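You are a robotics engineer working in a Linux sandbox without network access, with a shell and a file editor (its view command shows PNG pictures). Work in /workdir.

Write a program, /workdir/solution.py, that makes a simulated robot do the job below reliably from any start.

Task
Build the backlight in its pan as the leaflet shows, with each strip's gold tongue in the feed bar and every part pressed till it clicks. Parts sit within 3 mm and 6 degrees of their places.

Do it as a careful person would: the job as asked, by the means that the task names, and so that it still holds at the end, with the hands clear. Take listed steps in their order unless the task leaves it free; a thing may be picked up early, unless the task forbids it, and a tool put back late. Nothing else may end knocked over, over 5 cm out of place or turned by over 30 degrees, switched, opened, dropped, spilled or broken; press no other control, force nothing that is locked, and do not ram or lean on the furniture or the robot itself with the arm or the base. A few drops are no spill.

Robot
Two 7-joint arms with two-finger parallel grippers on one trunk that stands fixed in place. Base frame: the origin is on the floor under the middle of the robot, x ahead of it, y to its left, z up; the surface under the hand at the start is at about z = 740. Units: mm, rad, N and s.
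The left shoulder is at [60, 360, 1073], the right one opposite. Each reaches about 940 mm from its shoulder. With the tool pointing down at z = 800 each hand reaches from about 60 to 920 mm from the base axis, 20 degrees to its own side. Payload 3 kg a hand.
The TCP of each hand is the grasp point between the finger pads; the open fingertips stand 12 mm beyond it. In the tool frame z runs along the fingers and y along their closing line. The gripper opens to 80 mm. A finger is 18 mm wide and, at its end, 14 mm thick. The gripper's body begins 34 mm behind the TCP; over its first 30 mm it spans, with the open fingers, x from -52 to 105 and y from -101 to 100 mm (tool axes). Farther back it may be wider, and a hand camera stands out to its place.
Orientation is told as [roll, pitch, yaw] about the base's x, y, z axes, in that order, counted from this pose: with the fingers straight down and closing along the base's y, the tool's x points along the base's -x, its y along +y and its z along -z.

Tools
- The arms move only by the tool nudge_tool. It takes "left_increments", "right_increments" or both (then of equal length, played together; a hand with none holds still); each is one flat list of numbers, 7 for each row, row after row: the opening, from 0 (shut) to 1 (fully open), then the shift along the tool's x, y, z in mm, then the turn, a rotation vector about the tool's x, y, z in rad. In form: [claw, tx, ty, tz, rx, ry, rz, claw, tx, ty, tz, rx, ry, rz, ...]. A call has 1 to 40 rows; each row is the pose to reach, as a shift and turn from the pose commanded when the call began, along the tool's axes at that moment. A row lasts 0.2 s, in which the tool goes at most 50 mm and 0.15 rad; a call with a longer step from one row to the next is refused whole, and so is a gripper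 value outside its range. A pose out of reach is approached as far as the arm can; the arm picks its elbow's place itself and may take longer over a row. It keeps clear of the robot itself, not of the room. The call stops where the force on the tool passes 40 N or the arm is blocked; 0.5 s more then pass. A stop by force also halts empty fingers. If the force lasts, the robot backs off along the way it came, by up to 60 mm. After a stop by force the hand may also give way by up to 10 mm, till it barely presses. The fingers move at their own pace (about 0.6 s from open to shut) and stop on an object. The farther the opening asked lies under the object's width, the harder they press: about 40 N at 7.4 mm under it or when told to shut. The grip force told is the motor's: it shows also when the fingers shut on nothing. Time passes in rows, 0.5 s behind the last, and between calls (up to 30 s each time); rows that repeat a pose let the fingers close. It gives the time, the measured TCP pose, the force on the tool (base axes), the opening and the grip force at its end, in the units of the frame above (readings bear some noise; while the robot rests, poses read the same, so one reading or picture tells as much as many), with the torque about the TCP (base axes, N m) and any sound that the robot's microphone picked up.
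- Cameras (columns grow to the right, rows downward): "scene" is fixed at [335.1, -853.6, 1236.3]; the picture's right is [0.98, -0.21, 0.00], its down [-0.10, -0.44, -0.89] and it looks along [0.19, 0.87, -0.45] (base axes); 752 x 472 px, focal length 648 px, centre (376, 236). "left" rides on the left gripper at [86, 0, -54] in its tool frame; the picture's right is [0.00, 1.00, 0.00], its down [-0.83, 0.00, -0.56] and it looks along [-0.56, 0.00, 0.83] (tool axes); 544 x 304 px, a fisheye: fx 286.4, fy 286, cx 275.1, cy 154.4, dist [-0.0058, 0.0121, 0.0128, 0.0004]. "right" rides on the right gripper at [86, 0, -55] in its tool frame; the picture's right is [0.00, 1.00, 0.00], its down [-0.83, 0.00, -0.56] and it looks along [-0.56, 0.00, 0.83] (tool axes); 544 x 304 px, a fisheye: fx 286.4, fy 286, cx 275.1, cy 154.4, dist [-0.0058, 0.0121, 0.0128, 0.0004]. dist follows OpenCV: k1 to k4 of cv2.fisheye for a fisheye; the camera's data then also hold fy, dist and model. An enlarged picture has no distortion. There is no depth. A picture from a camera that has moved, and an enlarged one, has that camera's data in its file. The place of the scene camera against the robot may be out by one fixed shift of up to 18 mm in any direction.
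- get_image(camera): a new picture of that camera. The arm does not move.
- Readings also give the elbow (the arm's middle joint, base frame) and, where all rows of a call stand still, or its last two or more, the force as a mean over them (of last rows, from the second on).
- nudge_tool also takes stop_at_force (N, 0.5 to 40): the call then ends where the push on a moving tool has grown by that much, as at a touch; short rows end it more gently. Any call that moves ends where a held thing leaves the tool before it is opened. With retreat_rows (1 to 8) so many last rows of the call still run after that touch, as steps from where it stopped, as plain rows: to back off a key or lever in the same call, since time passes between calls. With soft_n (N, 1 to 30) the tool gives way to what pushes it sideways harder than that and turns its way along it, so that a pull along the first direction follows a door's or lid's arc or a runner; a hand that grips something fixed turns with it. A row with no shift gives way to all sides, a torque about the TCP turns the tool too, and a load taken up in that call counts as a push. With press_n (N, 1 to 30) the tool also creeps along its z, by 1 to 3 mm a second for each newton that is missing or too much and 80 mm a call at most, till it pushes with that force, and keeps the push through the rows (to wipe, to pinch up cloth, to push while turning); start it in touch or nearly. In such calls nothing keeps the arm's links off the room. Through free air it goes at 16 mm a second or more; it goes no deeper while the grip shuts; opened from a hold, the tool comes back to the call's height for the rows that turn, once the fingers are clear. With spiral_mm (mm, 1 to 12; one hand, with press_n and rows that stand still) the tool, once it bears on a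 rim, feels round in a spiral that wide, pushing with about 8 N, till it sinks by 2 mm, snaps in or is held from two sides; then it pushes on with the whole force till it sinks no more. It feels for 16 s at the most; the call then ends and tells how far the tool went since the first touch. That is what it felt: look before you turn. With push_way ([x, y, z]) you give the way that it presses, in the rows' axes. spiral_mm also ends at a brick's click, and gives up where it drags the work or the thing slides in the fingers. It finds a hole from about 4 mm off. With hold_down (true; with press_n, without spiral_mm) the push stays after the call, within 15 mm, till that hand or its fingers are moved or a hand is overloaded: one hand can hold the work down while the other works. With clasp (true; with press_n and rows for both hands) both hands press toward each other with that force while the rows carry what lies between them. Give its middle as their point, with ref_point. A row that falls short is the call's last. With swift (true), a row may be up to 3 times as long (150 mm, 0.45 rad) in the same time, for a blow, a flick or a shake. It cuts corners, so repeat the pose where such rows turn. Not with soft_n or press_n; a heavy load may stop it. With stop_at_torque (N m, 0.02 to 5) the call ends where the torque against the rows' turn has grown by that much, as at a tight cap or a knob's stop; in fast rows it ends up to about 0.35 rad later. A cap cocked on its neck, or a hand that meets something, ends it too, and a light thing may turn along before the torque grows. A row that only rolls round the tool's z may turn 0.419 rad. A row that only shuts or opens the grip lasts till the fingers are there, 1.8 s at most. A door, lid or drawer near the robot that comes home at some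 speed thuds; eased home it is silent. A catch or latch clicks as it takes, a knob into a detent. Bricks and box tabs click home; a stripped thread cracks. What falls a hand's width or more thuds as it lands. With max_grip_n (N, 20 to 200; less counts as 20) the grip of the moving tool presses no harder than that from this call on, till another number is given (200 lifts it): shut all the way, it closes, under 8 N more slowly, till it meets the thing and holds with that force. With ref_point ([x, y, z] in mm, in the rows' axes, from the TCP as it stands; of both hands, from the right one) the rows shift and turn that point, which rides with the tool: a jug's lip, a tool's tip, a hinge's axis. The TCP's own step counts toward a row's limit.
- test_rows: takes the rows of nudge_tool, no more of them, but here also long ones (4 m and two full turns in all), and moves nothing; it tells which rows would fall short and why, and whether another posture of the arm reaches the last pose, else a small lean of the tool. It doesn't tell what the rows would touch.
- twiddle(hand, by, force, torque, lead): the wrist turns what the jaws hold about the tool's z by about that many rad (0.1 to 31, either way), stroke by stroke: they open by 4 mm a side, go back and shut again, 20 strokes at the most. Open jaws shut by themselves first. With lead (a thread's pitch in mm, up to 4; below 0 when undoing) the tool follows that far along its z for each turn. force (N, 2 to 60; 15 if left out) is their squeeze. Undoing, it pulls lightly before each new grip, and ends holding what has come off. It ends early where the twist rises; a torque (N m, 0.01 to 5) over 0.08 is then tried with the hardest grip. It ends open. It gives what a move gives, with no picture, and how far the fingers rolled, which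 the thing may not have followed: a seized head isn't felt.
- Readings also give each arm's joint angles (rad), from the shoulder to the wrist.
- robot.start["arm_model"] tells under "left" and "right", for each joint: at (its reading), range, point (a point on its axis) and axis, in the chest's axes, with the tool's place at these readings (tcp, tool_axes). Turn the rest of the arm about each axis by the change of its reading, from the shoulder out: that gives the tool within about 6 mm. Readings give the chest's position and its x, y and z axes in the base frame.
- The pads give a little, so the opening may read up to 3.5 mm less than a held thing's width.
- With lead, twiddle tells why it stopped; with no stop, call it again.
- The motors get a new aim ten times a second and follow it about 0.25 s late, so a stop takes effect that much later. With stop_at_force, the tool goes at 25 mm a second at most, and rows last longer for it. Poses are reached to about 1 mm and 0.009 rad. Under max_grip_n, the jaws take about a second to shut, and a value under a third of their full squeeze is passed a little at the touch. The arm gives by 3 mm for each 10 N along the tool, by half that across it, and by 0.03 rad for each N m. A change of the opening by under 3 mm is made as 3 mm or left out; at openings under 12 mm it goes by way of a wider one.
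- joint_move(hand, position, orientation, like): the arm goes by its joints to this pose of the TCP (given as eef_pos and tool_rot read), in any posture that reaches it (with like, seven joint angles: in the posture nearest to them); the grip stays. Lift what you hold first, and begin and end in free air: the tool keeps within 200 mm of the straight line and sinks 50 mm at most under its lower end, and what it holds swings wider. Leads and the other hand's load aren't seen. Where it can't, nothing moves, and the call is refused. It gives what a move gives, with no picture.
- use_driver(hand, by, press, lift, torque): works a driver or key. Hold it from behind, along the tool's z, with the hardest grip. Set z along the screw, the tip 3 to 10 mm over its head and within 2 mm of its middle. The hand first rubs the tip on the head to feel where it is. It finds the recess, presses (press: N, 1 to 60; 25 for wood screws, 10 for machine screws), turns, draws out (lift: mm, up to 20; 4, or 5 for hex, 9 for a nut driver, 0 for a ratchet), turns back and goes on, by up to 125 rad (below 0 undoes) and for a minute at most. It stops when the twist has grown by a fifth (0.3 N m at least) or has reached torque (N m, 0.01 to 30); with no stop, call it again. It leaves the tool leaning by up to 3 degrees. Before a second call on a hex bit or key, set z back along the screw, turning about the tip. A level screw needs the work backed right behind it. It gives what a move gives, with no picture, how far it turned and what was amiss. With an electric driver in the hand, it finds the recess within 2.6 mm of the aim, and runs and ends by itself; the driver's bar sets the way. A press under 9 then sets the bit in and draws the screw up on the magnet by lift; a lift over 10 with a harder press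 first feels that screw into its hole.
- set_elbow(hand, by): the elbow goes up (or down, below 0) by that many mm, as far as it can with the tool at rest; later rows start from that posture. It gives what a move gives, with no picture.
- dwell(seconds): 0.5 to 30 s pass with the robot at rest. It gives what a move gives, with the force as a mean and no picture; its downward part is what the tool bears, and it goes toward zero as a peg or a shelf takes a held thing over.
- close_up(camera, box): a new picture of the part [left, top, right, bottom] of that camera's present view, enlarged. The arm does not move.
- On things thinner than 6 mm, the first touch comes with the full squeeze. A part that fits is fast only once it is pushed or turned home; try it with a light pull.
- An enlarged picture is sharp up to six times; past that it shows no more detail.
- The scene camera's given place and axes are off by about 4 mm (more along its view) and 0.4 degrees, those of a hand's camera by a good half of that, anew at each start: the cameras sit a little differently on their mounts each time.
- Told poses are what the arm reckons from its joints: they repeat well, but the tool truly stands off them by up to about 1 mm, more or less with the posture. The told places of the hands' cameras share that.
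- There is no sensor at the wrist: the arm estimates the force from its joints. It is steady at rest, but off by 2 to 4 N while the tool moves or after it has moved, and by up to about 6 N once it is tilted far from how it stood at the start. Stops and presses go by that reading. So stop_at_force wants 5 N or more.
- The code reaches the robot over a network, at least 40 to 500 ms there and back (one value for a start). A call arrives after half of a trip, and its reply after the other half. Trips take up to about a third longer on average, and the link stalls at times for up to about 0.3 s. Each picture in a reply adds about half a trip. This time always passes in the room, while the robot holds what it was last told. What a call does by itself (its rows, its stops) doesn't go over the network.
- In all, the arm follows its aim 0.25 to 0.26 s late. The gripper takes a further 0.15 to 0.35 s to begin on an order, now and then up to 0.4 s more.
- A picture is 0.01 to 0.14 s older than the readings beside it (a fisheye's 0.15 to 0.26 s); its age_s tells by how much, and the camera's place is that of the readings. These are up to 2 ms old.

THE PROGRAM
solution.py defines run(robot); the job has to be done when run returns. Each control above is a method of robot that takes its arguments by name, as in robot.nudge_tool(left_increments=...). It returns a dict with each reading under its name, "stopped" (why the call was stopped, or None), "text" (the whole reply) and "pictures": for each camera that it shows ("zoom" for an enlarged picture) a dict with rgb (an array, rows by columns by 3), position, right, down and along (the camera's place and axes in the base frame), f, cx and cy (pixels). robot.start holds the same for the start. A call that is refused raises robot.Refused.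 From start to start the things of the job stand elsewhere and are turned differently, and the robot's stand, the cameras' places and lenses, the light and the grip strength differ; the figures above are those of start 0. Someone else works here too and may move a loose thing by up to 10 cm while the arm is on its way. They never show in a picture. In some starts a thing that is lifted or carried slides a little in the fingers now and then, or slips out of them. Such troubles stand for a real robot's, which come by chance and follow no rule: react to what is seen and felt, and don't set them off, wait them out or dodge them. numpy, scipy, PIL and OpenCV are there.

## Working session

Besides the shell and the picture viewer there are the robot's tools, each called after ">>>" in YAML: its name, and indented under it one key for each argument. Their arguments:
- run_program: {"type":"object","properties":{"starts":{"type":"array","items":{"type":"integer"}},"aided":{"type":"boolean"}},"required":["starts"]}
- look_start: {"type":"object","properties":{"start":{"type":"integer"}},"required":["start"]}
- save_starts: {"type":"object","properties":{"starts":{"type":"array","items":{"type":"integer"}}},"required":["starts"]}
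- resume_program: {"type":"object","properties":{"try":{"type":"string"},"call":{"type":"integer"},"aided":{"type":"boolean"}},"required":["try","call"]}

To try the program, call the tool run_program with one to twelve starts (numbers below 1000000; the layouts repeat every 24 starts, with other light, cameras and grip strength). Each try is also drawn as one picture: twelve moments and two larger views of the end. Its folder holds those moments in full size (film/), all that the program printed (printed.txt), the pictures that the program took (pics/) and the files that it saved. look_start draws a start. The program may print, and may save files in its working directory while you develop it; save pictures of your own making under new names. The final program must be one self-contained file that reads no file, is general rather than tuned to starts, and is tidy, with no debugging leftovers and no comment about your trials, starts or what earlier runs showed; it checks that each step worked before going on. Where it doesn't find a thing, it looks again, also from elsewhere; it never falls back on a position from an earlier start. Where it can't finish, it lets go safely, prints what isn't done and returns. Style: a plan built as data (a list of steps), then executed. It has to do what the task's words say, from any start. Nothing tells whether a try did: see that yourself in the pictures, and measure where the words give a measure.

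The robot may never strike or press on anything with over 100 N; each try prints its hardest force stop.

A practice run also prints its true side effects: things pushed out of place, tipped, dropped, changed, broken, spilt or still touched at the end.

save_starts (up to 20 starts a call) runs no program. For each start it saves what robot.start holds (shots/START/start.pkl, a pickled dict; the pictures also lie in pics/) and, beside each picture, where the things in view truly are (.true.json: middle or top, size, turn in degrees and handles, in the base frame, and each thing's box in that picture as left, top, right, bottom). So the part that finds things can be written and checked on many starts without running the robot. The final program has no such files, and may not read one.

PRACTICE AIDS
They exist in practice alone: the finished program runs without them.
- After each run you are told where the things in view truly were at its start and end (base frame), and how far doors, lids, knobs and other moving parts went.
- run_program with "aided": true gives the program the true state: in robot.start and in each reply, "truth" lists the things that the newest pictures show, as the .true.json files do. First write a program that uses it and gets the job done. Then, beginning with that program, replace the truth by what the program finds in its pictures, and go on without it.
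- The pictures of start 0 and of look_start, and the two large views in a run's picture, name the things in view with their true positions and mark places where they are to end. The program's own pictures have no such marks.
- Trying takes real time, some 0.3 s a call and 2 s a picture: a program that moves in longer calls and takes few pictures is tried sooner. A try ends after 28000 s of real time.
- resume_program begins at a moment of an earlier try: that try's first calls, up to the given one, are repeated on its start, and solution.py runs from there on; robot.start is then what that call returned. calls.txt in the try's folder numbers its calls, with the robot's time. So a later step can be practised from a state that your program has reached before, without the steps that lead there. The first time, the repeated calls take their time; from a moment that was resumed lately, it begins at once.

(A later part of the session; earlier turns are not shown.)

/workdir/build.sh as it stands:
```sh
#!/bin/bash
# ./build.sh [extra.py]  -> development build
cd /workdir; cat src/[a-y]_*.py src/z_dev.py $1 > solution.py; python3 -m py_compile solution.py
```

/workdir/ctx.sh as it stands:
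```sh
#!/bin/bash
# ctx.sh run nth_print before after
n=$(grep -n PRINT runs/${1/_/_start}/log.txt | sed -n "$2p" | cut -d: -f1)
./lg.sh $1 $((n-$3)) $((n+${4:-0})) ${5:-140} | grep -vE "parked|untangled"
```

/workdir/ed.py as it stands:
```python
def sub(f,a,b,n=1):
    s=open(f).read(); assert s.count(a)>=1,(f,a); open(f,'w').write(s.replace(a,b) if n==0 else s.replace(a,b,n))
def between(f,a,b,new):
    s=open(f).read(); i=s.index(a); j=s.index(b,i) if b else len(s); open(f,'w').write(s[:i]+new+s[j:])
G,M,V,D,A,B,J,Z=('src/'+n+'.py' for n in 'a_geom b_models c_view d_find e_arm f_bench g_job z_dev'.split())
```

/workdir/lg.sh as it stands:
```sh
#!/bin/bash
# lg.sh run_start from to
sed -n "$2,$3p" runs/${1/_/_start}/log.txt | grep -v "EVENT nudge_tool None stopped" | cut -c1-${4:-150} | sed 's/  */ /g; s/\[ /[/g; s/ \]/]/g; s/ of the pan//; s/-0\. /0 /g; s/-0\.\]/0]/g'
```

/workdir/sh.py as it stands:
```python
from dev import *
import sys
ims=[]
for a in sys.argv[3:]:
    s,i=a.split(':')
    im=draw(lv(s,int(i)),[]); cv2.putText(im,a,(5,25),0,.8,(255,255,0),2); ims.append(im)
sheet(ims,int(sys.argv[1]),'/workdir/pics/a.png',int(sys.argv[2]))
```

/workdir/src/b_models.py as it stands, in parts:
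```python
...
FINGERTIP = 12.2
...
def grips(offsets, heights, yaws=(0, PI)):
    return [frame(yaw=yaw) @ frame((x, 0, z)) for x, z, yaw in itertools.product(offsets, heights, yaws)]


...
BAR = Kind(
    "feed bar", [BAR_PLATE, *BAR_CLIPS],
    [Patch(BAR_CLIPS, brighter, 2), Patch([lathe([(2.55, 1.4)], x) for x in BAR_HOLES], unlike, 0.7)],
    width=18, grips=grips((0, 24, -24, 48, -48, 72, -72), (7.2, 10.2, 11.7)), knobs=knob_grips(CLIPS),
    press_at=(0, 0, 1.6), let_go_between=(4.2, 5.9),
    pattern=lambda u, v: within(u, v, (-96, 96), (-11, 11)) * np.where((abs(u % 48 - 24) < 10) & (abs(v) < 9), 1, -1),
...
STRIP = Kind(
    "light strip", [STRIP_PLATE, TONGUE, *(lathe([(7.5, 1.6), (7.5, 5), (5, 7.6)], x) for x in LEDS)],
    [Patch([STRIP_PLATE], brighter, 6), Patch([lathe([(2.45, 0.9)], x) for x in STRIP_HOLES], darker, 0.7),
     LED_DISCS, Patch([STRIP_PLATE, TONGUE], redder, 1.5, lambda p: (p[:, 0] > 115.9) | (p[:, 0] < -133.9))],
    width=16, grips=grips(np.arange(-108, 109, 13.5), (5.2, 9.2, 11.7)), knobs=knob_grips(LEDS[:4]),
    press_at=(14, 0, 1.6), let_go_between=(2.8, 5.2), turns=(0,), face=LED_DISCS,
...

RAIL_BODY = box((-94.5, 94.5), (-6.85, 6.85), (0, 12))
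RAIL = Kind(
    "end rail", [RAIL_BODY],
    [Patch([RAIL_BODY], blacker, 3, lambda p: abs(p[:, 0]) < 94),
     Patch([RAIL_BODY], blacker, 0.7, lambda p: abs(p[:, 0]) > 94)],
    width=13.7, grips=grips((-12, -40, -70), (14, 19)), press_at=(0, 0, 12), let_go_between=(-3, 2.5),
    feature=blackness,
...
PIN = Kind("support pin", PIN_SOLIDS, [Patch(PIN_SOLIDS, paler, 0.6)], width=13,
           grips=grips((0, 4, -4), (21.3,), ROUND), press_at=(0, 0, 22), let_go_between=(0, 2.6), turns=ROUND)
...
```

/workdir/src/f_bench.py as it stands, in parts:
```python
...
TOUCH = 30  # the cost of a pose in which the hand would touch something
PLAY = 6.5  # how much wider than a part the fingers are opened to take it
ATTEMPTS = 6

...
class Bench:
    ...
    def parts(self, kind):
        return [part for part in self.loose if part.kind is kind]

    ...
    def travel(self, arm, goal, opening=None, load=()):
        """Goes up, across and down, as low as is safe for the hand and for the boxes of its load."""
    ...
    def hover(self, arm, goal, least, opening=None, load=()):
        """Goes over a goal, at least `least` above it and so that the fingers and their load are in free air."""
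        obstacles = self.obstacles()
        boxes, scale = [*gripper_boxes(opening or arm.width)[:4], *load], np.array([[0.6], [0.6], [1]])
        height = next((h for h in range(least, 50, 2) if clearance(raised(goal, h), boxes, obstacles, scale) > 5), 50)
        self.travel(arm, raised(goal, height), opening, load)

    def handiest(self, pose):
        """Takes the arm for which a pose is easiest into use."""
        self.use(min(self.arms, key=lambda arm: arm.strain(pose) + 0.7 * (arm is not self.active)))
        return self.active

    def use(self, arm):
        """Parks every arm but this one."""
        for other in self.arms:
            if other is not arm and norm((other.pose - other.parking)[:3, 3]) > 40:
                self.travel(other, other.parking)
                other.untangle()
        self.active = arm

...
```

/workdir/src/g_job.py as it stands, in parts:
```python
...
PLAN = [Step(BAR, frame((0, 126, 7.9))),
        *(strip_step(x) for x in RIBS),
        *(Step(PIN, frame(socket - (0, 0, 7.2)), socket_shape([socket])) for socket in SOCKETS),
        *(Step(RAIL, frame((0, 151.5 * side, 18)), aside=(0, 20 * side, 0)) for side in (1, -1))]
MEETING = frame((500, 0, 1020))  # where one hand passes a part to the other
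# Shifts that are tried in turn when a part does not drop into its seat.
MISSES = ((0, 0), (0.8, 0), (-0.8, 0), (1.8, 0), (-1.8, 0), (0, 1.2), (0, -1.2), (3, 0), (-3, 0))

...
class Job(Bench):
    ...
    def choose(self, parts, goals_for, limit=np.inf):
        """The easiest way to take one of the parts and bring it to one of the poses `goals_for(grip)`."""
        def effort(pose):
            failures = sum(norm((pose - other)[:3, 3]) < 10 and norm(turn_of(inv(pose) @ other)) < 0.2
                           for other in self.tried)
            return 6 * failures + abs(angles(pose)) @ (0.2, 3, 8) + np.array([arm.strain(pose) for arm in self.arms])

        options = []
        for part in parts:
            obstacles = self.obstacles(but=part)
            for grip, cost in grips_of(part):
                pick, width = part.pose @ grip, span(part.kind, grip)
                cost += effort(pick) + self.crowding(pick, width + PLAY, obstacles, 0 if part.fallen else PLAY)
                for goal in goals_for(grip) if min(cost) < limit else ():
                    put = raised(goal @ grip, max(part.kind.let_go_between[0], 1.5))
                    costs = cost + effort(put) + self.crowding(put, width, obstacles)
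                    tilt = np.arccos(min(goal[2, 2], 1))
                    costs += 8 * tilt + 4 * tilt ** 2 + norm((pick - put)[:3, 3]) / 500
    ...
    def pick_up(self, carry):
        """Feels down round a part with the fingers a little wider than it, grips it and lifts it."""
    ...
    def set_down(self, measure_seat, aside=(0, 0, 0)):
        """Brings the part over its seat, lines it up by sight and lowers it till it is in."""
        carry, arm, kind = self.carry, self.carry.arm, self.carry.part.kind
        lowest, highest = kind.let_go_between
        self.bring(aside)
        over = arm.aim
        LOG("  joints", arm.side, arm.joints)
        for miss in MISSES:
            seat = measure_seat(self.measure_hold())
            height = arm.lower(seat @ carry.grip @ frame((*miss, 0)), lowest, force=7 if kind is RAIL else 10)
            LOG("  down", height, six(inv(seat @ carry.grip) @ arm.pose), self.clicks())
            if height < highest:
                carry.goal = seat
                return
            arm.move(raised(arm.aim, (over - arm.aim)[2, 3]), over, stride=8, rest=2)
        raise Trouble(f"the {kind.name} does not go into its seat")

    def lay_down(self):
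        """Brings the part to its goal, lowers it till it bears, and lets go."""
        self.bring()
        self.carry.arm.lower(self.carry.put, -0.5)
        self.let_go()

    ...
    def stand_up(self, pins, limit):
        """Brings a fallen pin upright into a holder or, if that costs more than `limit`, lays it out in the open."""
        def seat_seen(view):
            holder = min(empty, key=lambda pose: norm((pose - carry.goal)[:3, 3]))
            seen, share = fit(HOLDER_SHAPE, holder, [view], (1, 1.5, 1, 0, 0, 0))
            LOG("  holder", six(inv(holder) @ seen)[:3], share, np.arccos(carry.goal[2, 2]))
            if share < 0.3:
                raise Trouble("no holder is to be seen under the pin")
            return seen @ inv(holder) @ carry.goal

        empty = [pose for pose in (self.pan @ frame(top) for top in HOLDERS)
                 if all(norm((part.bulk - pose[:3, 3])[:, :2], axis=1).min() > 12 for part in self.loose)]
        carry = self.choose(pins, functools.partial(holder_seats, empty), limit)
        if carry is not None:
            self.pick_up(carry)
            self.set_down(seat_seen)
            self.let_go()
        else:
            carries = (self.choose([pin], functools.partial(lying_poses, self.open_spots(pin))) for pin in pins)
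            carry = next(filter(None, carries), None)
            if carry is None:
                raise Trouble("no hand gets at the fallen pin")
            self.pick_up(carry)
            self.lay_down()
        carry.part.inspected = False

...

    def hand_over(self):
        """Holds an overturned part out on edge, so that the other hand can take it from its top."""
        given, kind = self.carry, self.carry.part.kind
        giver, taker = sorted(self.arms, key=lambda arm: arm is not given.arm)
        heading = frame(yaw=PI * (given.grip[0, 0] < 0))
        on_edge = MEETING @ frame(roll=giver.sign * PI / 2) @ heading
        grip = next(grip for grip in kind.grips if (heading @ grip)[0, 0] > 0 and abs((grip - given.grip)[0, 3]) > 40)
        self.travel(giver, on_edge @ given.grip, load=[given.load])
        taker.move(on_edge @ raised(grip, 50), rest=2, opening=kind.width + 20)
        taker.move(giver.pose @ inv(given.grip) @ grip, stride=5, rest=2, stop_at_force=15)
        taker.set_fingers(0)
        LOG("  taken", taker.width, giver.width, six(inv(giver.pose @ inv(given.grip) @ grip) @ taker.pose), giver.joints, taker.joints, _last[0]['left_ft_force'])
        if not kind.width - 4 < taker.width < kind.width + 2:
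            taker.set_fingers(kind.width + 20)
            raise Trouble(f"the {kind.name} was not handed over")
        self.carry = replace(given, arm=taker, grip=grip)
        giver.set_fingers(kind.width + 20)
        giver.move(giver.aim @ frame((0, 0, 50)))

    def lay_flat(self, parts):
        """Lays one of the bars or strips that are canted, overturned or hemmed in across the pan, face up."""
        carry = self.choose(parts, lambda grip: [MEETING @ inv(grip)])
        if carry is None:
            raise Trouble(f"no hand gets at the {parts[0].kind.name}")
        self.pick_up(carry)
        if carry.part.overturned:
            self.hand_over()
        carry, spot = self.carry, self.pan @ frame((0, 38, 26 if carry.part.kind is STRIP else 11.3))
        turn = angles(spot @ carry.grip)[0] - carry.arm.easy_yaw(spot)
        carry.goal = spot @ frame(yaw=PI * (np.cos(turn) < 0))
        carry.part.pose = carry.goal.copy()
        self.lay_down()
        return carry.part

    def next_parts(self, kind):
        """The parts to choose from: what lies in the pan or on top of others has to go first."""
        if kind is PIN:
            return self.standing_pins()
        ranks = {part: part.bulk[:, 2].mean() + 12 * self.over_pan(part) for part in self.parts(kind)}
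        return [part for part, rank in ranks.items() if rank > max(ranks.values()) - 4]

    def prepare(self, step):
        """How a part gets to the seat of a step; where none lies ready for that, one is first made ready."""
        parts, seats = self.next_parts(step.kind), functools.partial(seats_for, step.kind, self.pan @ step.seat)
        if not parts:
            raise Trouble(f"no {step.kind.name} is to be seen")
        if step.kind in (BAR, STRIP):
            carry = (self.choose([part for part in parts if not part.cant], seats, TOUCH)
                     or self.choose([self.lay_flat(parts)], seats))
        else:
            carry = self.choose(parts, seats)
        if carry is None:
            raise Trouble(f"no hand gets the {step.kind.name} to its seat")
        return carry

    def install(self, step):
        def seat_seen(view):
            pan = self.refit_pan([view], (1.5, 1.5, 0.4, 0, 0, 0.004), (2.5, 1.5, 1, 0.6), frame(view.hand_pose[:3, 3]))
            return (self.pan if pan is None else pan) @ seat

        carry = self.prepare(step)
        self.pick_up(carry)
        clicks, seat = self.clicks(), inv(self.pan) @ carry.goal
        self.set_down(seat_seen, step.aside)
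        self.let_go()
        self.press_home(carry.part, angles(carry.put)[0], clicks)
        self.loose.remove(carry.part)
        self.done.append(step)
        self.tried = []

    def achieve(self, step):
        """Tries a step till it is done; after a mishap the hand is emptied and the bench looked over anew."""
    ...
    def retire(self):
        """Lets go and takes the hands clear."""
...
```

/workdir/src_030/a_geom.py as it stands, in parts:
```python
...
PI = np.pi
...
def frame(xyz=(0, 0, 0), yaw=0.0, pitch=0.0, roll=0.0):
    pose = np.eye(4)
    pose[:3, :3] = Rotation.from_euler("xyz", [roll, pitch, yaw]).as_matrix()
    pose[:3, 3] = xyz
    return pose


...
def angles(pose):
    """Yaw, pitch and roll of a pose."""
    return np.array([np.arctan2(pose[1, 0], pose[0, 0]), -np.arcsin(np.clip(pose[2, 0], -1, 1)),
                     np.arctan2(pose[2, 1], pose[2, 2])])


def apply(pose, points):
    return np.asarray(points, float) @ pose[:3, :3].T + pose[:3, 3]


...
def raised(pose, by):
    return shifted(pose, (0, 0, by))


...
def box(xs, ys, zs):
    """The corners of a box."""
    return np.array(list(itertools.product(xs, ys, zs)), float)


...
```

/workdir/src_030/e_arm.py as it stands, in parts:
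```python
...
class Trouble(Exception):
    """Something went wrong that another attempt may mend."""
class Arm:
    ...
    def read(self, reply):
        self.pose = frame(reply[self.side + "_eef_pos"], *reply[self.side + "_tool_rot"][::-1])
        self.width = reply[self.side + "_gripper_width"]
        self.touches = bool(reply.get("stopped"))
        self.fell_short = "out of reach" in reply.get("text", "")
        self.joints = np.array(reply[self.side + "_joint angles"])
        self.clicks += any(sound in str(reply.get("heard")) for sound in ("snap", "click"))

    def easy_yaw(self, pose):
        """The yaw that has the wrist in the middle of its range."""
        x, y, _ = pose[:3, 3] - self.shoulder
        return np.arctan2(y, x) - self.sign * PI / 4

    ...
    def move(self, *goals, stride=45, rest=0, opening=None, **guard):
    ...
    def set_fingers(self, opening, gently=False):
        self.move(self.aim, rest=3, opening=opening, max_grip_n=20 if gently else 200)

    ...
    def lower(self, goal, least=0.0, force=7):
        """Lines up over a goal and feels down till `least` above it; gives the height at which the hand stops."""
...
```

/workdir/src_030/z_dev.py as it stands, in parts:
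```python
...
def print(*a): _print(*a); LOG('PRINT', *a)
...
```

View /workdir/pics/a.png

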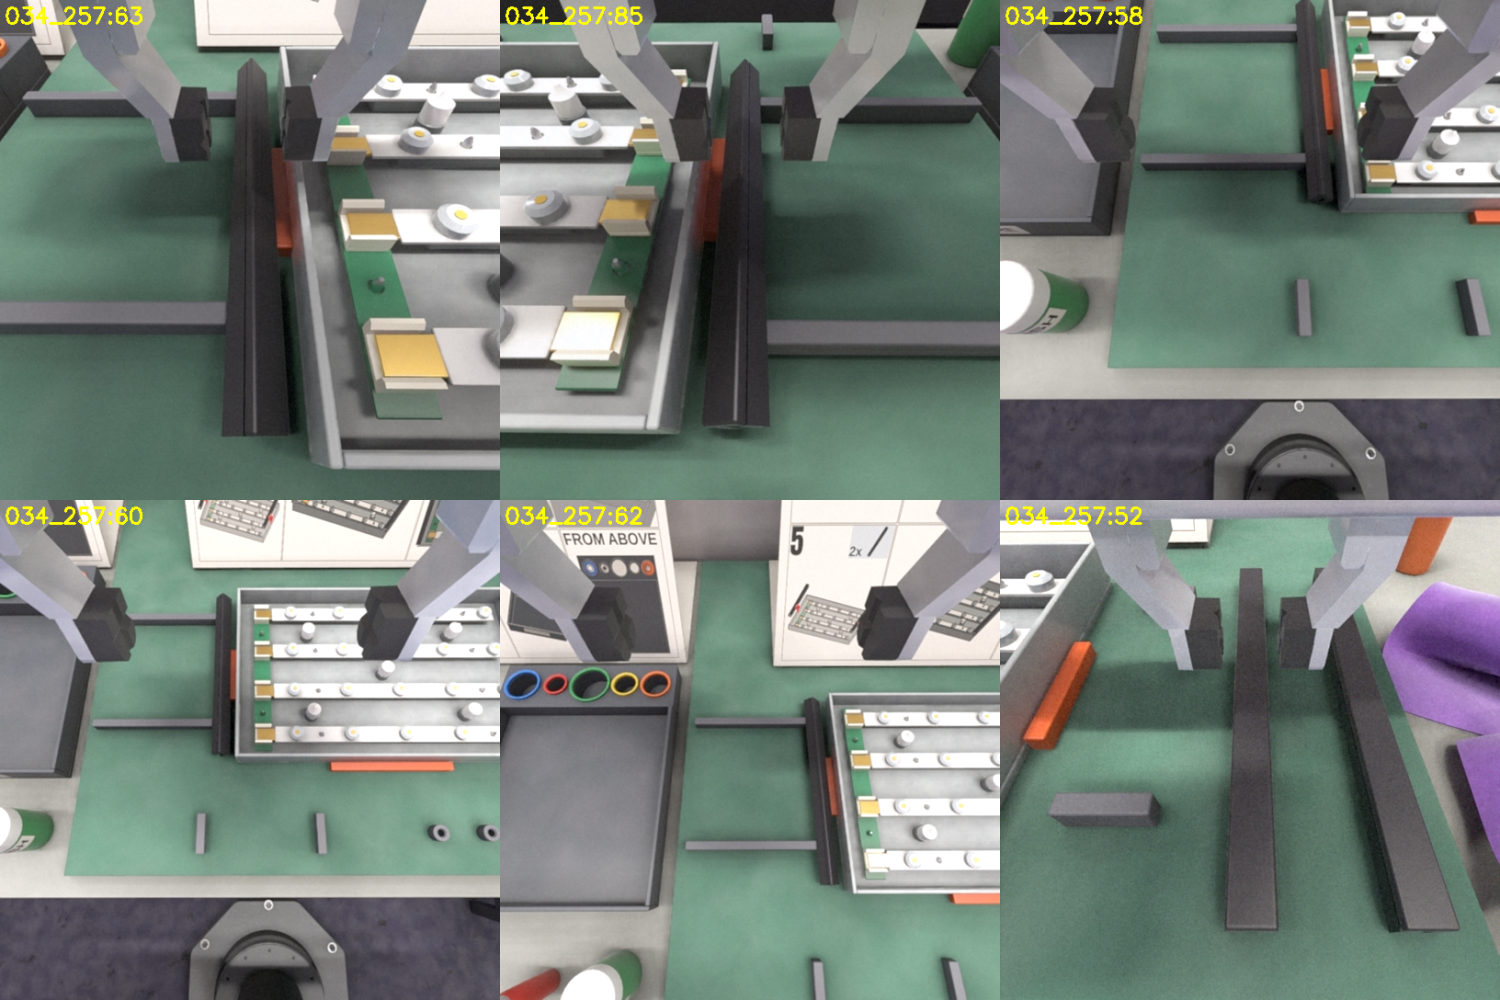

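```bash
cd /workdir && cat > st4.py <<'E'
import glob,re,collections
num=lambda s:[float(x) for x in re.findall(r'-?\d+\.?\d*(?:e-?\d+)?',s)]
N=collections.Counter(); O=collections.Counter(); runs=0
for f in sorted(glob.glob('runs/0*/log.txt')):
    kind=None; k=0; ev=[]; lying=False; first=False
    for l in open(f):
        w=l.split()
        if len(w)<3: continue
        if l.rstrip().endswith('of the pan') and 'PRINT' not in l: kind=w[3]
        if w[2]=='option': n=num(l.split(']',1)[1]); lying=kind=='pin' and n[2]<19
        kk=(kind or '?')+'L'*lying
        if w[2]=='gripped': k+=1; N[kk]+=1; first=True
        if w[2]=='hold' and first:
            first=False; n=num(l.split(']',1)[1])
            if len(n)>5 and (abs(n[0])>2.5 or n[2]<-1.5 or abs(n[4])>60): ev.append(f'{k}{kk}~({n[0]:.0f},{n[2]:.0f},{n[4]:.0f})')
        if w[2]=='EVENT' and 'left the tool' in l: ev.append(f'{k}{kk}!r'+re.search(r'row (\d+)',l)[1]); O[kk]+=1
    runs+=k>0
    if any('!' in e for e in ev): print(f[5:-8].replace('start',''),k,*ev)
print(runs,N,O)
E
python st4.py
```

```text
014_9 4 2strip!r7 4strip!r8
015_8 2 2?!r7
018_99 8 3strip!r7 4strip~(4,-1,-3) 6strip~(4,-1,2)
019_9 2 1?!r22
020_135 14 3strip!r11
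020_142 16 3strip!r8
022_2 15 15pinL!r22
022_8 18 9pinL!r11
028_146 22 1bar!r16
028_150 22 11pin!r9
028_157 13 1bar~(1,2,-81) 12pin!r3
028_165 5 4strip!r9
031_242 22 14pinL!r13 17pinL!r8
034_252 15 12pin!r3
034_257 11 11rail!r16
134 Counter({'pin': 498, 'strip': 419, 'pinL': 297, 'rail': 141, '?': 118, 'bar': 107}) Counter({'strip': 6, 'pinL': 4, 'pin': 3, '?': 2, 'bar': 1, 'rail': 1})
```

```bash
cd /workdir && sed -i "s/if w\[2\]=='EVENT' and 'left the tool' in l/if w[2]=='PRINT' and 'left the tool' in l/" st4.py && python st4.py | tr '\n' ';' ; echo; ./ctx.sh 034_252 2 9 10 140 | grep -v " pan \|joints"; grep -B7 "PRINT.*left the tool" runs/028_start157/log.txt runs/028_start150/log.txt -h | grep -v EVENT | sed 's/  */ /g' | cut -c1-120
```

```text
014_9 4 2strip!r7 4strip!r8;018_99 8 3strip!r7 4strip~(4,-1,-3) 6strip~(4,-1,2);019_9 2 1?!r22;022_2 15 15pinL!r22;022_8 18 9pinL!r11;028_146 22 1bar!r16;028_150 22 11pin!r9;028_157 13 1bar~(1,2,-81) 12pin!r3;028_158 11 11pin!r3;028_165 5 4strip!r9;031_242 22 1bar!r6 14pinL!r13 17pinL!r8;032_203 17 11pinL!r6;034_252 15 12pin!r3;034_257 11 11rail!r16;134 Counter({'pin': 498, 'strip': 419, 'pinL': 297, 'rail': 141, '?': 118, 'bar': 107}) Counter({'pinL': 5, 'strip': 4, 'pin': 4, 'bar': 2, '?': 1, 'rail': 1});
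[v70 c366] holder [0.16 -1.24 -0.35] 0.95 0.4
[v70 c369] down 0.02 [0.48 -0.28 -0.19 -7.53 -2.21 0.19] 9
[v72 c375] pin [-164.66 -35.98 14.05] [0. 0. 1.] 0.99
[v72 c375] option 0.25 right [0. 21.3] [-164.66 -35.98 23.65 0. 0] [-48. -85. 26.1 -0.01 0]
[v73 c378] pre [0.34 -0.11 -0.26 0. 0. 0.] 0.97
[v73 c388] at [-0.3 0.01 0.12 2. 2. -2.]
[v73 c389] gripped 12.0 [-0.2 0.2 0.1 -2.03 5.01 6.99]
[v73 c391] PRINT support pin at (-48, -85): the right arm was stopped in row 3 (right hand): the held thing left the tool; the co
[v83 c412] survey rail(3,-288,0) rail(3,-242,0) pin(-166,-37,0)
[v83 c412] support pin at (-48, -85)
[v85 c416] pin [-164.66 -36.33 13.82] [0. 0. 1.] 0.97
[v85 c416] option 2.51 left [-6.15 22.14] [-170.8 -38.01 24.26 0.26 -0.3] [-54.36 -85. 26.94 -0.01 -0.3]
[v86 c419] pre [0.18 0.29 0.03 0. 0. 0.] 0.91
[v86 c427] at [-0.26 0.02 0.73 2.46 -4. -1.71]
[v86 c428] gripped 11.7 [-0.18 0.08 0.06 2. 0. 0.]
[v82 c387] down 0.58 [-0.03 0.32 0.65 -4.18 1.8 -1.06] 8
[v84 c394] pin [-165. -219.88 14.36] [0. 0. 1.] 0.96
[v84 c394] option 0.74 right [ 0. 21.3] [-165. -219.88 23.96 0.52 -0. ] [-48. 75. 26.1 -0. -0. ]
[v85 c397] pre [ 0.33 -0.21 -0.29 0. 0. 0. ] 0.92
[v85 c407] at [-0.87 -0.19 0.12 0.01 4. -3.6 ]
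[v85 c408] gripped 12.1 [ 0.83 0.25 0.1 0.01 -1. -2. ]
[v85 c410] PRINT support pin at (-48, 75) of the pan: the right arm was stopped in row 3 (right hand): the held thing le
--
[v69 c376] press 30 1.31 [1.05 1.23] 1 [-0.2 0.6 4.7]
[v69 c377] support pin at (-48, 75) of the pan
[v69 c377] option 1.43 right [ 0. 21.3] [-180.57 -202.45 22.09 1.83 -0. ] [-48. 75. 26.1 0. -0. ]
[v70 c380] pre [ 0.06 0.13 -0.24 0. 0. 0. ] 1.0
[v70 c387] at [-0.43 -0.11 -0.13 2. 5. -1.6 ]
[v70 c388] gripped 11.6 [ 0.03 0.01 0.1 1. 0. -0. ]
[v70 c390] PRINT support pin at (-48, 75) of the pan: the right arm was stopped in row 9 (right hand): the held thing le
```

```bash
cd /workdir && ./ctx.sh 034_258 1 33 12 100 | grep -E "option|hold|down" | cut -d' ' -f1,3- | tr '\n' ';'; echo; cat > st5.py <<'E'
import glob,re,numpy as np
num=lambda s:[float(x) for x in re.findall(r'-?\d+\.?\d*(?:e-?\d+)?',s)]
for f in sorted(glob.glob('runs/034*/log.txt')):
    J=[(l.split()[3][0],num(l.split(']',1)[1])) for l in open(f) if '  joints' in l]
    print(f[14:17],' '.join('%s%d:%.1f,%.1f'%(s,i,j[0],j[1]) for i,(s,j) in enumerate(J) if abs(j[0])>1.6 or j[1]<-1.4 or abs(j[2])>2 or abs(j[4])>2.2))
E
python st5.py
```

```text
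[v49 option 2.13 right [-12. 14.] [-8.09 -242.23 14. 0 0] [-12. 151.5 ;[v51 hold [-0.13 -0.06 0.54 -0.05 -0.97 -1.5] 0.87;[v51 down 4.45 [0.08 0.43 4.45 -1.24 -9.47 0.5] 10;[v52 hold [-0.43 0.07 -0.48 0.01 -23.22 2.41] 0.98;[v52 down 5.33 [0.53 0.42 5.33 -0.32 -5.69 5.42] 10;[v53 hold [-0.04 -0.02 -0.13 0.6 -1.97 0.97] 0.86;[v53 down 3.79 [-0.87 -0.06 3.79 -0.55 10.37 -1.25] 10;[v54 hold [0.52 -0.02 0.48 0.1 30.46 -1.65] 0.9;[v54 down 3.6 [2.74 0.14 3.6 -0.49 -4.19 1.2] 10;[v55 hold [-0.37 -0.01 -0.36 0.45 -23.16 -0.89] 0.9;[v55 down 4.07 [-1.61 -0.19 4.07 -0.03 15.66 -0.93] 10;[v56 hold [0.43 -0.01 0.53 0.08 25.18 -2.18] 0.94;[v56 down 6.43 [0.8 1.06 6.42 -4.95 -2.21 4.] 10;[v57 hold [0.08 -0.02 -0.27 0.02 5.81 0.21] 0.9;[v57 down 4.68 [-0.3 -0.42 4.69 3.06 2.62 2.21] 10;[v58 hold [-0.58 0.04 0.15 0.4 36.56 2.56] 0.82;[v58 down 2.62 [4.06 0.19 2.57 3.41 -12.79 0.94] 10;[v59 hold [0.02 -0.02 -0.21 0.37 -18.99 -0.65] 0.85;[v59 down 3.57 [-2.44 -0.26 3.56 1.75 1.21 0.37] 10;[v69 option 3.69 right [12. 14.] [15. -243.28 14. -3.14 0] [12. 151.5 3;
252 r20:1.7,0.5
253 
254 
255 
256 
257 
258 l6:2.4,-0.7 l7:2.7,-0.9 l8:2.4,-0.7 l9:2.7,-0.9 r14:-0.9,-0.9 r21:-1.4,-1.2
259 
260 
261 r10:-1.3,-0.6 r11:-1.8,-0.9 r12:-1.4,-0.4 r13:-1.8,-0.7 r14:-1.5,-0.4 r15:-1.5,-0.8 r23:1.8,0.6
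262 
263 
```

```bash
cd /workdir && export OMP_NUM_THREADS=1 OPENBLAS_NUM_THREADS=1; cat rails.sh; ./rails.sh 031; ./rails.sh 034; ./ctx.sh 034_258 1 33 16 100 | grep -E " pan " | cut -d' ' -f4- | tr '\n' ';'; python sh.py 3 450 034_258:51 034_258:52 034_258:71
```

```text
for f in runs/$1*/log.txt; do awk -v f=${f:5:12} '/end rail at.*pan$/{r=1; printf "\n%s ",f} /pin at.*pan$/{r=0} r{gsub(/[\[\]]/," "); if($3=="option") o=$5" "$6; if($3=="pre") printf "%s pre %.1f(%.2f)", o,$4,$10; if($3=="gripped") printf " g %.1f",$5; if($3=="hold") printf " | %s h %.1f,%.1f", $1,$4,$6; if($3=="pan") printf " p %.1f",$4; if($3=="down") printf " d %.1f@%.1f",$4,$5; if($3=="press") printf " P%.1f",$5}' $f; done | cut -c1-230
[-0.9 0 0.5 0. 0. 0.73] 0.74;[-1.51 0.57 1.17 0. 0. 4.6] 0.91;[-0.13 0.26 1.04 0. 0. 0.72] 0.91;[-0.17 -0.21 1.32 0. 0. -0.3] 0.91;[0.05 0.09 1.08 0. 0. 1.44] 0.91;[0.04 -0.06 1.29 0. 0. -0.33] 0.92;[-0.1 -0.03 1.26 0. 0. 0] 0.9;[0.03 -0.15 1.49 0. 0. -0.42] 0.91;[0.01 0. 1.38 0. 0. 0.08] 0.91;[0.95 -0.34 0. 0. 0. 3.92] 0.76;[-0.34 0.23 1.24 0. 0. 1.53] 0.84;bash: ./rails.sh: Permission denied
bash: ./rails.sh: Permission denied
```

View /workdir/pics/a.png

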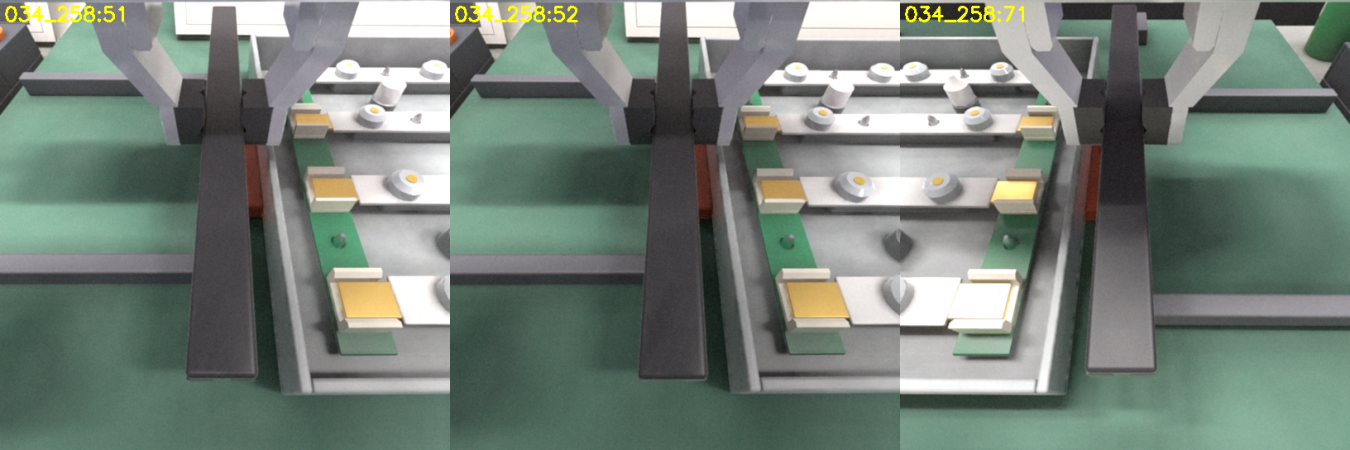

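```bash
cd /workdir && cat > st6.py <<'E'
import glob,re,sys,numpy as np
num=lambda s:[float(x) for x in re.findall(r'-?\d+\.?\d*(?:e-?\d+)?',s)]
first=[];out=[]
for f in sorted(sum([glob.glob(f'runs/{r}_*/log.txt') for r in sys.argv[1:]],[])):
    rail=False; S=[]
    for l in open(f):
        w=l.split()
        if len(w)<3: continue
        if l.rstrip().endswith('of the pan') and 'PRINT' not in l: rail='rail' in l; S.append([])
        if not rail: continue
        n=num(l.split(']',1)[1])
        if w[2]=='down': S[-1].append([n[0],n[1],n[5],None])
        if w[2]=='hold' and S[-1]: S[-1][-1][3]=n[4]
    for s in S:
        if len(s)==1: first.append(s[0][1])
        elif s: out.append(' '.join(('%.1f(%.0f,%.0f,%.0f)'%(x,h,p,r) if r is not None else '%.1f'%x+'!'*(h>2.5)) for h,x,p,r in s))
print(len(first),np.round(np.percentile(first,[0,10,50,90,100]),1)); print(' | '.join(out))
E
python st6.py 020 031 034
```

```text
58 [-0.4 -0.1  0.3  0.8  1.3]
0.2(4,5,41) 1.2(7,-3,5) -0.0 | 0.5(4,5,81) 1.1 | 1.0(3,-13,-8) 0.3 | 0.3(3,9,6) 1.3(5,-7,-1) -0.1(12,-1,14) 2.3(5,-11,0) -1.9(11,4,2) -0.1(11,3,14) 0.5(4,8,-8) 4.0(5,-7,-6) -2.5! | -0.1(6,1,24) 1.4(3,-5,-31) -0.8(6,-7,34) 2.1(4,-15,-26) -1.7(7,10,-1) 1.1(7,-2,5) 1.0(4,-10,-20) 3.5(7,-2,-2) -2.6! | -0.1(7,1,9) 1.1 | -0.5(8,-2,0) 1.2 | 0.2(7,-1,4) 1.0 | -0.8(6,1,17) 0.8 | 0.2(4,2,41) 0.9 | 0.2(3,8,39) 1.4(3,-12,-20) -0.8(6,10,10) 2.7(6,-1,-1) -1.5(4,8,36) 0.2 | 0.2(7,1,-3) 0.7 | -0.6(6,6,27) 0.4 | -0.3(6,9,4) 0.6 | -0.4(7,9,0) 0.5 | 0.1(4,-9,-23) 0.5(5,-6,-2) -0.9(4,10,30) 2.7(4,-4,-23) -1.6(4,16,25) 0.8(6,-2,6) -0.3(5,3,37) 4.1(3,-13,-19) -2.4! | -0.8(7,0,4) 1.6 | -0.6(6,11,18) 1.4(4,-6,-15) -0.2
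```

```bash
cd /workdir && cp -r src src_034 && grep -h -A1 "end rail at.*pan$" runs/03[14]*/log.txt runs/020*/log.txt | grep option | awk '{print $4}' | sort -n | tail -12 | tr '\n' ' '; grep -h -A8 "end rail at.*pan$" runs/03[14]*/log.txt runs/020*/log.txt | grep gripped | awk '{print $4}' | sort -n | uniq -c | tr '\n' ';'; python - <<'E'
from ed import *
sub(M,'box((-94.5, 94.5), (-6.85, 6.85), (0, 12))','box((-94.1, 94.1), (-6.85, 6.85), (0, 12))')
sub(M,'abs(p[:, 0]) < 94)','abs(p[:, 0]) < 93.6)'); sub(M,'abs(p[:, 0]) > 94)','abs(p[:, 0]) > 93.6)')
between(J,'MISSES = (','\n\n\n@data','MISSES = ((0, 0), (0.6, 0), (-0.6, 0), (0, 0), (1.2, 0), (-1.2, 0), (0.3, 1.2), (-0.3, -1.2), (2.4, 0), (-2.4, 0))')
sub(J,'''        options = []
        for part in parts:
''','''        if any(arm.wound_up for arm in self.arms):
            self.use(None)
        options = []
        for part in parts:
''')
sub(A,'''        self.clicks += any(''','''        self.wound_up = abs(self.joints[:5:2]).max() > 2.2
        self.clicks += any(''')
between(J,'    def hand_over(self):','        taker.move(giver.pose','''    def hand_over(self, turn):
        """Holds out a part whose top is turned away from the hand by `turn`; the other hand takes it from its top."""
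        given, kind = self.carry, self.carry.part.kind
        giver, taker = sorted(self.arms, key=lambda arm: arm is not given.arm)
        heading = frame(yaw=PI * (given.grip[0, 0] < 0))
        on_edge = MEETING @ frame(roll=giver.sign * turn / 2) @ heading
        held_at = (heading @ given.grip)[0, 3]
        grip = heading @ frame((held_at - np.copysign(48 if turn == PI else 85, held_at), 0, kind.grips[0][2, 3]))
        self.travel(giver, on_edge @ given.grip, load=[given.load])
        taker.move(on_edge @ raised(grip, 150), on_edge @ raised(grip, 50), rest=2, opening=kind.width + 20)
''')
sub(J,'''        giver.set_fingers(kind.width + 20)
        giver.move(giver.aim @ frame((0, 0, 50)))
''','''        giver.set_fingers(kind.width + 10)
        giver.move(giver.aim @ frame((0, 0, 120)))
''')
between(J,'    def lay_flat(self, parts):','    def next_parts(','''    def lay_out(self):
        """Lays the held part where it is easily taken: a bar or strip across the pan, a rail on the strips' rests."""
        carry = self.carry
        spot = self.pan @ frame({BAR: (0, 38, 11.3), STRIP: (0, 38, 26),
                                 RAIL: (7, 196 * carry.arm.sign, 12)}[carry.part.kind])
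        turn = angles(spot @ carry.grip)[0] - carry.arm.easy_yaw(spot)
        carry.goal = spot @ frame(yaw=PI * (np.cos(turn) < 0))
        carry.part.pose = carry.goal.copy()
        self.lay_down()

    def roll_rail(self, turn):
        """Gives the held rail a quarter or half turn about its length and lays it out."""
        carry, axis = self.carry, frame(RAIL_BODY.mean(0))
        roll = -carry.arm.sign * np.sign(carry.grip[0, 0]) * turn
        carry.grip = axis @ frame(roll=roll) @ inv(axis) @ carry.grip
        carry.part.pose = carry.part.pose @ axis @ frame(roll=-roll) @ inv(axis)
        self.hand_over(turn)
        self.lay_out()

    def shove_out(self, rail):
        """Pushes a rail along its length, if it lies so close beside the pan that no finger fits between."""
        x, y, _ = apply(inv(self.pan) @ rail.pose, RAIL_BODY).T
        if 150 < abs(y).min() < 171 and abs(y).max() < 195 and x.min() > -125:
            start = self.pan @ frame((x.max() + 14, 171 * np.sign(y[0]), 14 + FINGERTIP))
            arm = self.handiest(start)
            self.hover(arm, start, 20, opening=0)
            if arm.lower(start) > 2.5:
                raise Trouble("the fingers met something on their way down behind the end rail")
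            arm.move(arm.aim @ frame((-145 - x.min(), 0, 0)), stride=5, stop_at_force=10)
            arm.move(raised(arm.aim @ frame((3, 0, 0)), 30), stride=10)
            raise Trouble("the end rail lay too close to the pan")

    def lay_flat(self, parts):
        """Lays out one of the long parts that are canted, overturned or hemmed in."""
        if parts[0].kind is RAIL:
            self.shove_out(parts[0])
        carry = self.choose(parts, lambda grip: [MEETING @ inv(grip)])
        if carry is None:
            raise Trouble(f"no hand gets at the {parts[0].kind.name}")
        self.pick_up(carry)
        if carry.part.overturned:
            self.hand_over(PI)
        self.lay_out()
        return carry.part

''')
between(J,'        if step.kind in (BAR, STRIP):','        if carry is None:\n            raise Trouble(f"no hand gets the','''        if step.kind is PIN:
            carry = self.choose(parts, seats)
        else:
            carry = (self.choose([part for part in parts if not part.cant], seats, TOUCH)
                     or self.choose([self.lay_flat(parts)], seats))
''')
sub(J,'''        clicks, seat = self.clicks(), inv''','''        if step.kind is RAIL and carry.arm.width < RAIL.width - 1.2:
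            self.roll_rail(PI / 2)
            raise Trouble("the end rail lay on its side")
        clicks, seat = self.clicks(), inv''')
sub(J,'''        over = arm.aim
''','''        over, least = arm.aim, np.inf
''')
sub(J,'''over, stride=8, rest=2)
        raise Trouble(f"the {kind.name} does not go''','''over, stride=8, rest=2)
            least = min(least, height)
        if kind is RAIL and least > 6:  # the wall never entered a slot
            self.roll_rail(PI)
            raise Trouble("the end rail lay upside down")
        raise Trouble(f"the {kind.name} does not go''')
sub(B,'ATTEMPTS = 6','ATTEMPTS = 8')
E
cat > e3.py <<'E'
def main(job):
    job.done = PLAN[:10]
    for step in PLAN[10:]: job.achieve(step)
    job.retire()
E
python mkres.py 034_257 62 e3.py
```

```text
2.57 2.61 4.66 4.69 4.73 4.75 4.98 5.06 5.07 7.17 7.19 129.67       5 13.0;      5 13.1;     19 13.2;     39 13.3;      6 13.4;      3 13.5;
```

>>> resume_program:
  try: "034_start257"
  call: 373

```text
start 257: the program ran to its end; ended at 1394 s after 316 calls; force stops 0; side effects: none; picture: runs/035_start257/film.png
truly, at the start (base frame, mm): green feed bar middle [419.0, 40.0, 769.0], turned 0.0 degrees; short light strip middle [589.0, 104.0, 768.0], turned 0.0 degrees; short light strip middle [589.0, 150.0, 768.0], turned -180.0 degrees; short light strip middle [589.0, 196.0, 768.0], turned 0.0 degrees; short light strip middle [589.0, -284.0, 768.0], turned -180.0 degrees; white support pin middle [388.0, 59.0, 763.0], turned -114.0 degrees; white support pin middle [419.0, -80.0, 763.0], turned -137.0 degrees; white support pin middle [461.0, -54.0, 763.0], turned -88.0 degrees; white support pin middle [384.0, -87.0, 763.0], turned 110.0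 degrees; white support pin middle [427.0, -347.0, 763.0], turned 138.0 degrees; black end rail middle [587.0, -332.0, 758.0], turned -90.0 degrees; black end rail middle [587.0, -378.0, 758.0], turned -90.0 degrees; blue screen spray middle [422.0, -440.0, 795.0], turned -90.0 degrees; screen care caddy middle [602.0, 335.0, 755.0], turned -90.0 degrees; green polish jar middle [422.0, 262.0, 769.0], turned -90.0 degrees; yellow swab tube middle [418.0, -498.0, 780.0], turned -90.0 degrees
truly, at the end (base frame, mm): green feed bar middle [586.0, 37.0, 765.0], turned -90.0 degrees; short light strip middle [513.0, -91.0, 768.0], turned -90.0 degrees; short light strip middle [561.0, -91.0, 768.0], turned -90.0 degrees; short light strip middle [609.0, -91.0, 768.0], turned -90.0 degrees; short light strip middle [657.0, -91.0, 768.0], turned -90.0 degrees; white support pin middle [538.0, -14.0, 768.0], turned -114.0 degrees; white support pin middle [633.0, -174.0, 768.0], turned -136.0 degrees; white support pin middle [634.0, -14.0, 768.0], turned -86.0 degrees; white support pin middle [585.0, -94.0, 768.0], turned 115.0 degrees; white support pin middle [537.0, -174.0, 768.0], turned 94.0 degrees; black end rail middle [560.0, 80.0, 758.0], turned -90.0 degrees; black end rail middle [586.0, 62.0, 776.0], turned -90.0 degrees; blue screen spray middle [422.0, -440.0, 795.0], turned -90.0 degrees; yellow swab tube middle [418.0, -498.0, 780.0], turned -90.0 degrees; red screen brush middle [418.0, 322.0, 785.0], turned -90.0 degrees; grey replacement remote middle [487.0, 555.0, 749.0], turned 2.0 degrees
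end rail at (0, 152) of the pan: the end rail lay too close to the pan
end rail at (0, -152) of the pan: the end rail lay too close to the pan
end rail at (0, -152) of the pan: the fingers met something on their way down behind the end rail
end rail at (0, -152) of the pan: the fingers met something on their way down behind the end rail
end rail at (0, -152) of the pan: the fingers met something on their way down behind the end rail
end rail at (0, -152) of the pan: the end rail lay too close to the pan
end rail at (0, -152) of the pan: the fingers met something on their way down behind the end rail
end rail at (0, -152) of the pan: the fingers met something on their way down behind the end rail
end rail at (0, -152) of the pan: the end rail lay too close to the pan
seated 11 real 632 cpu 38
```

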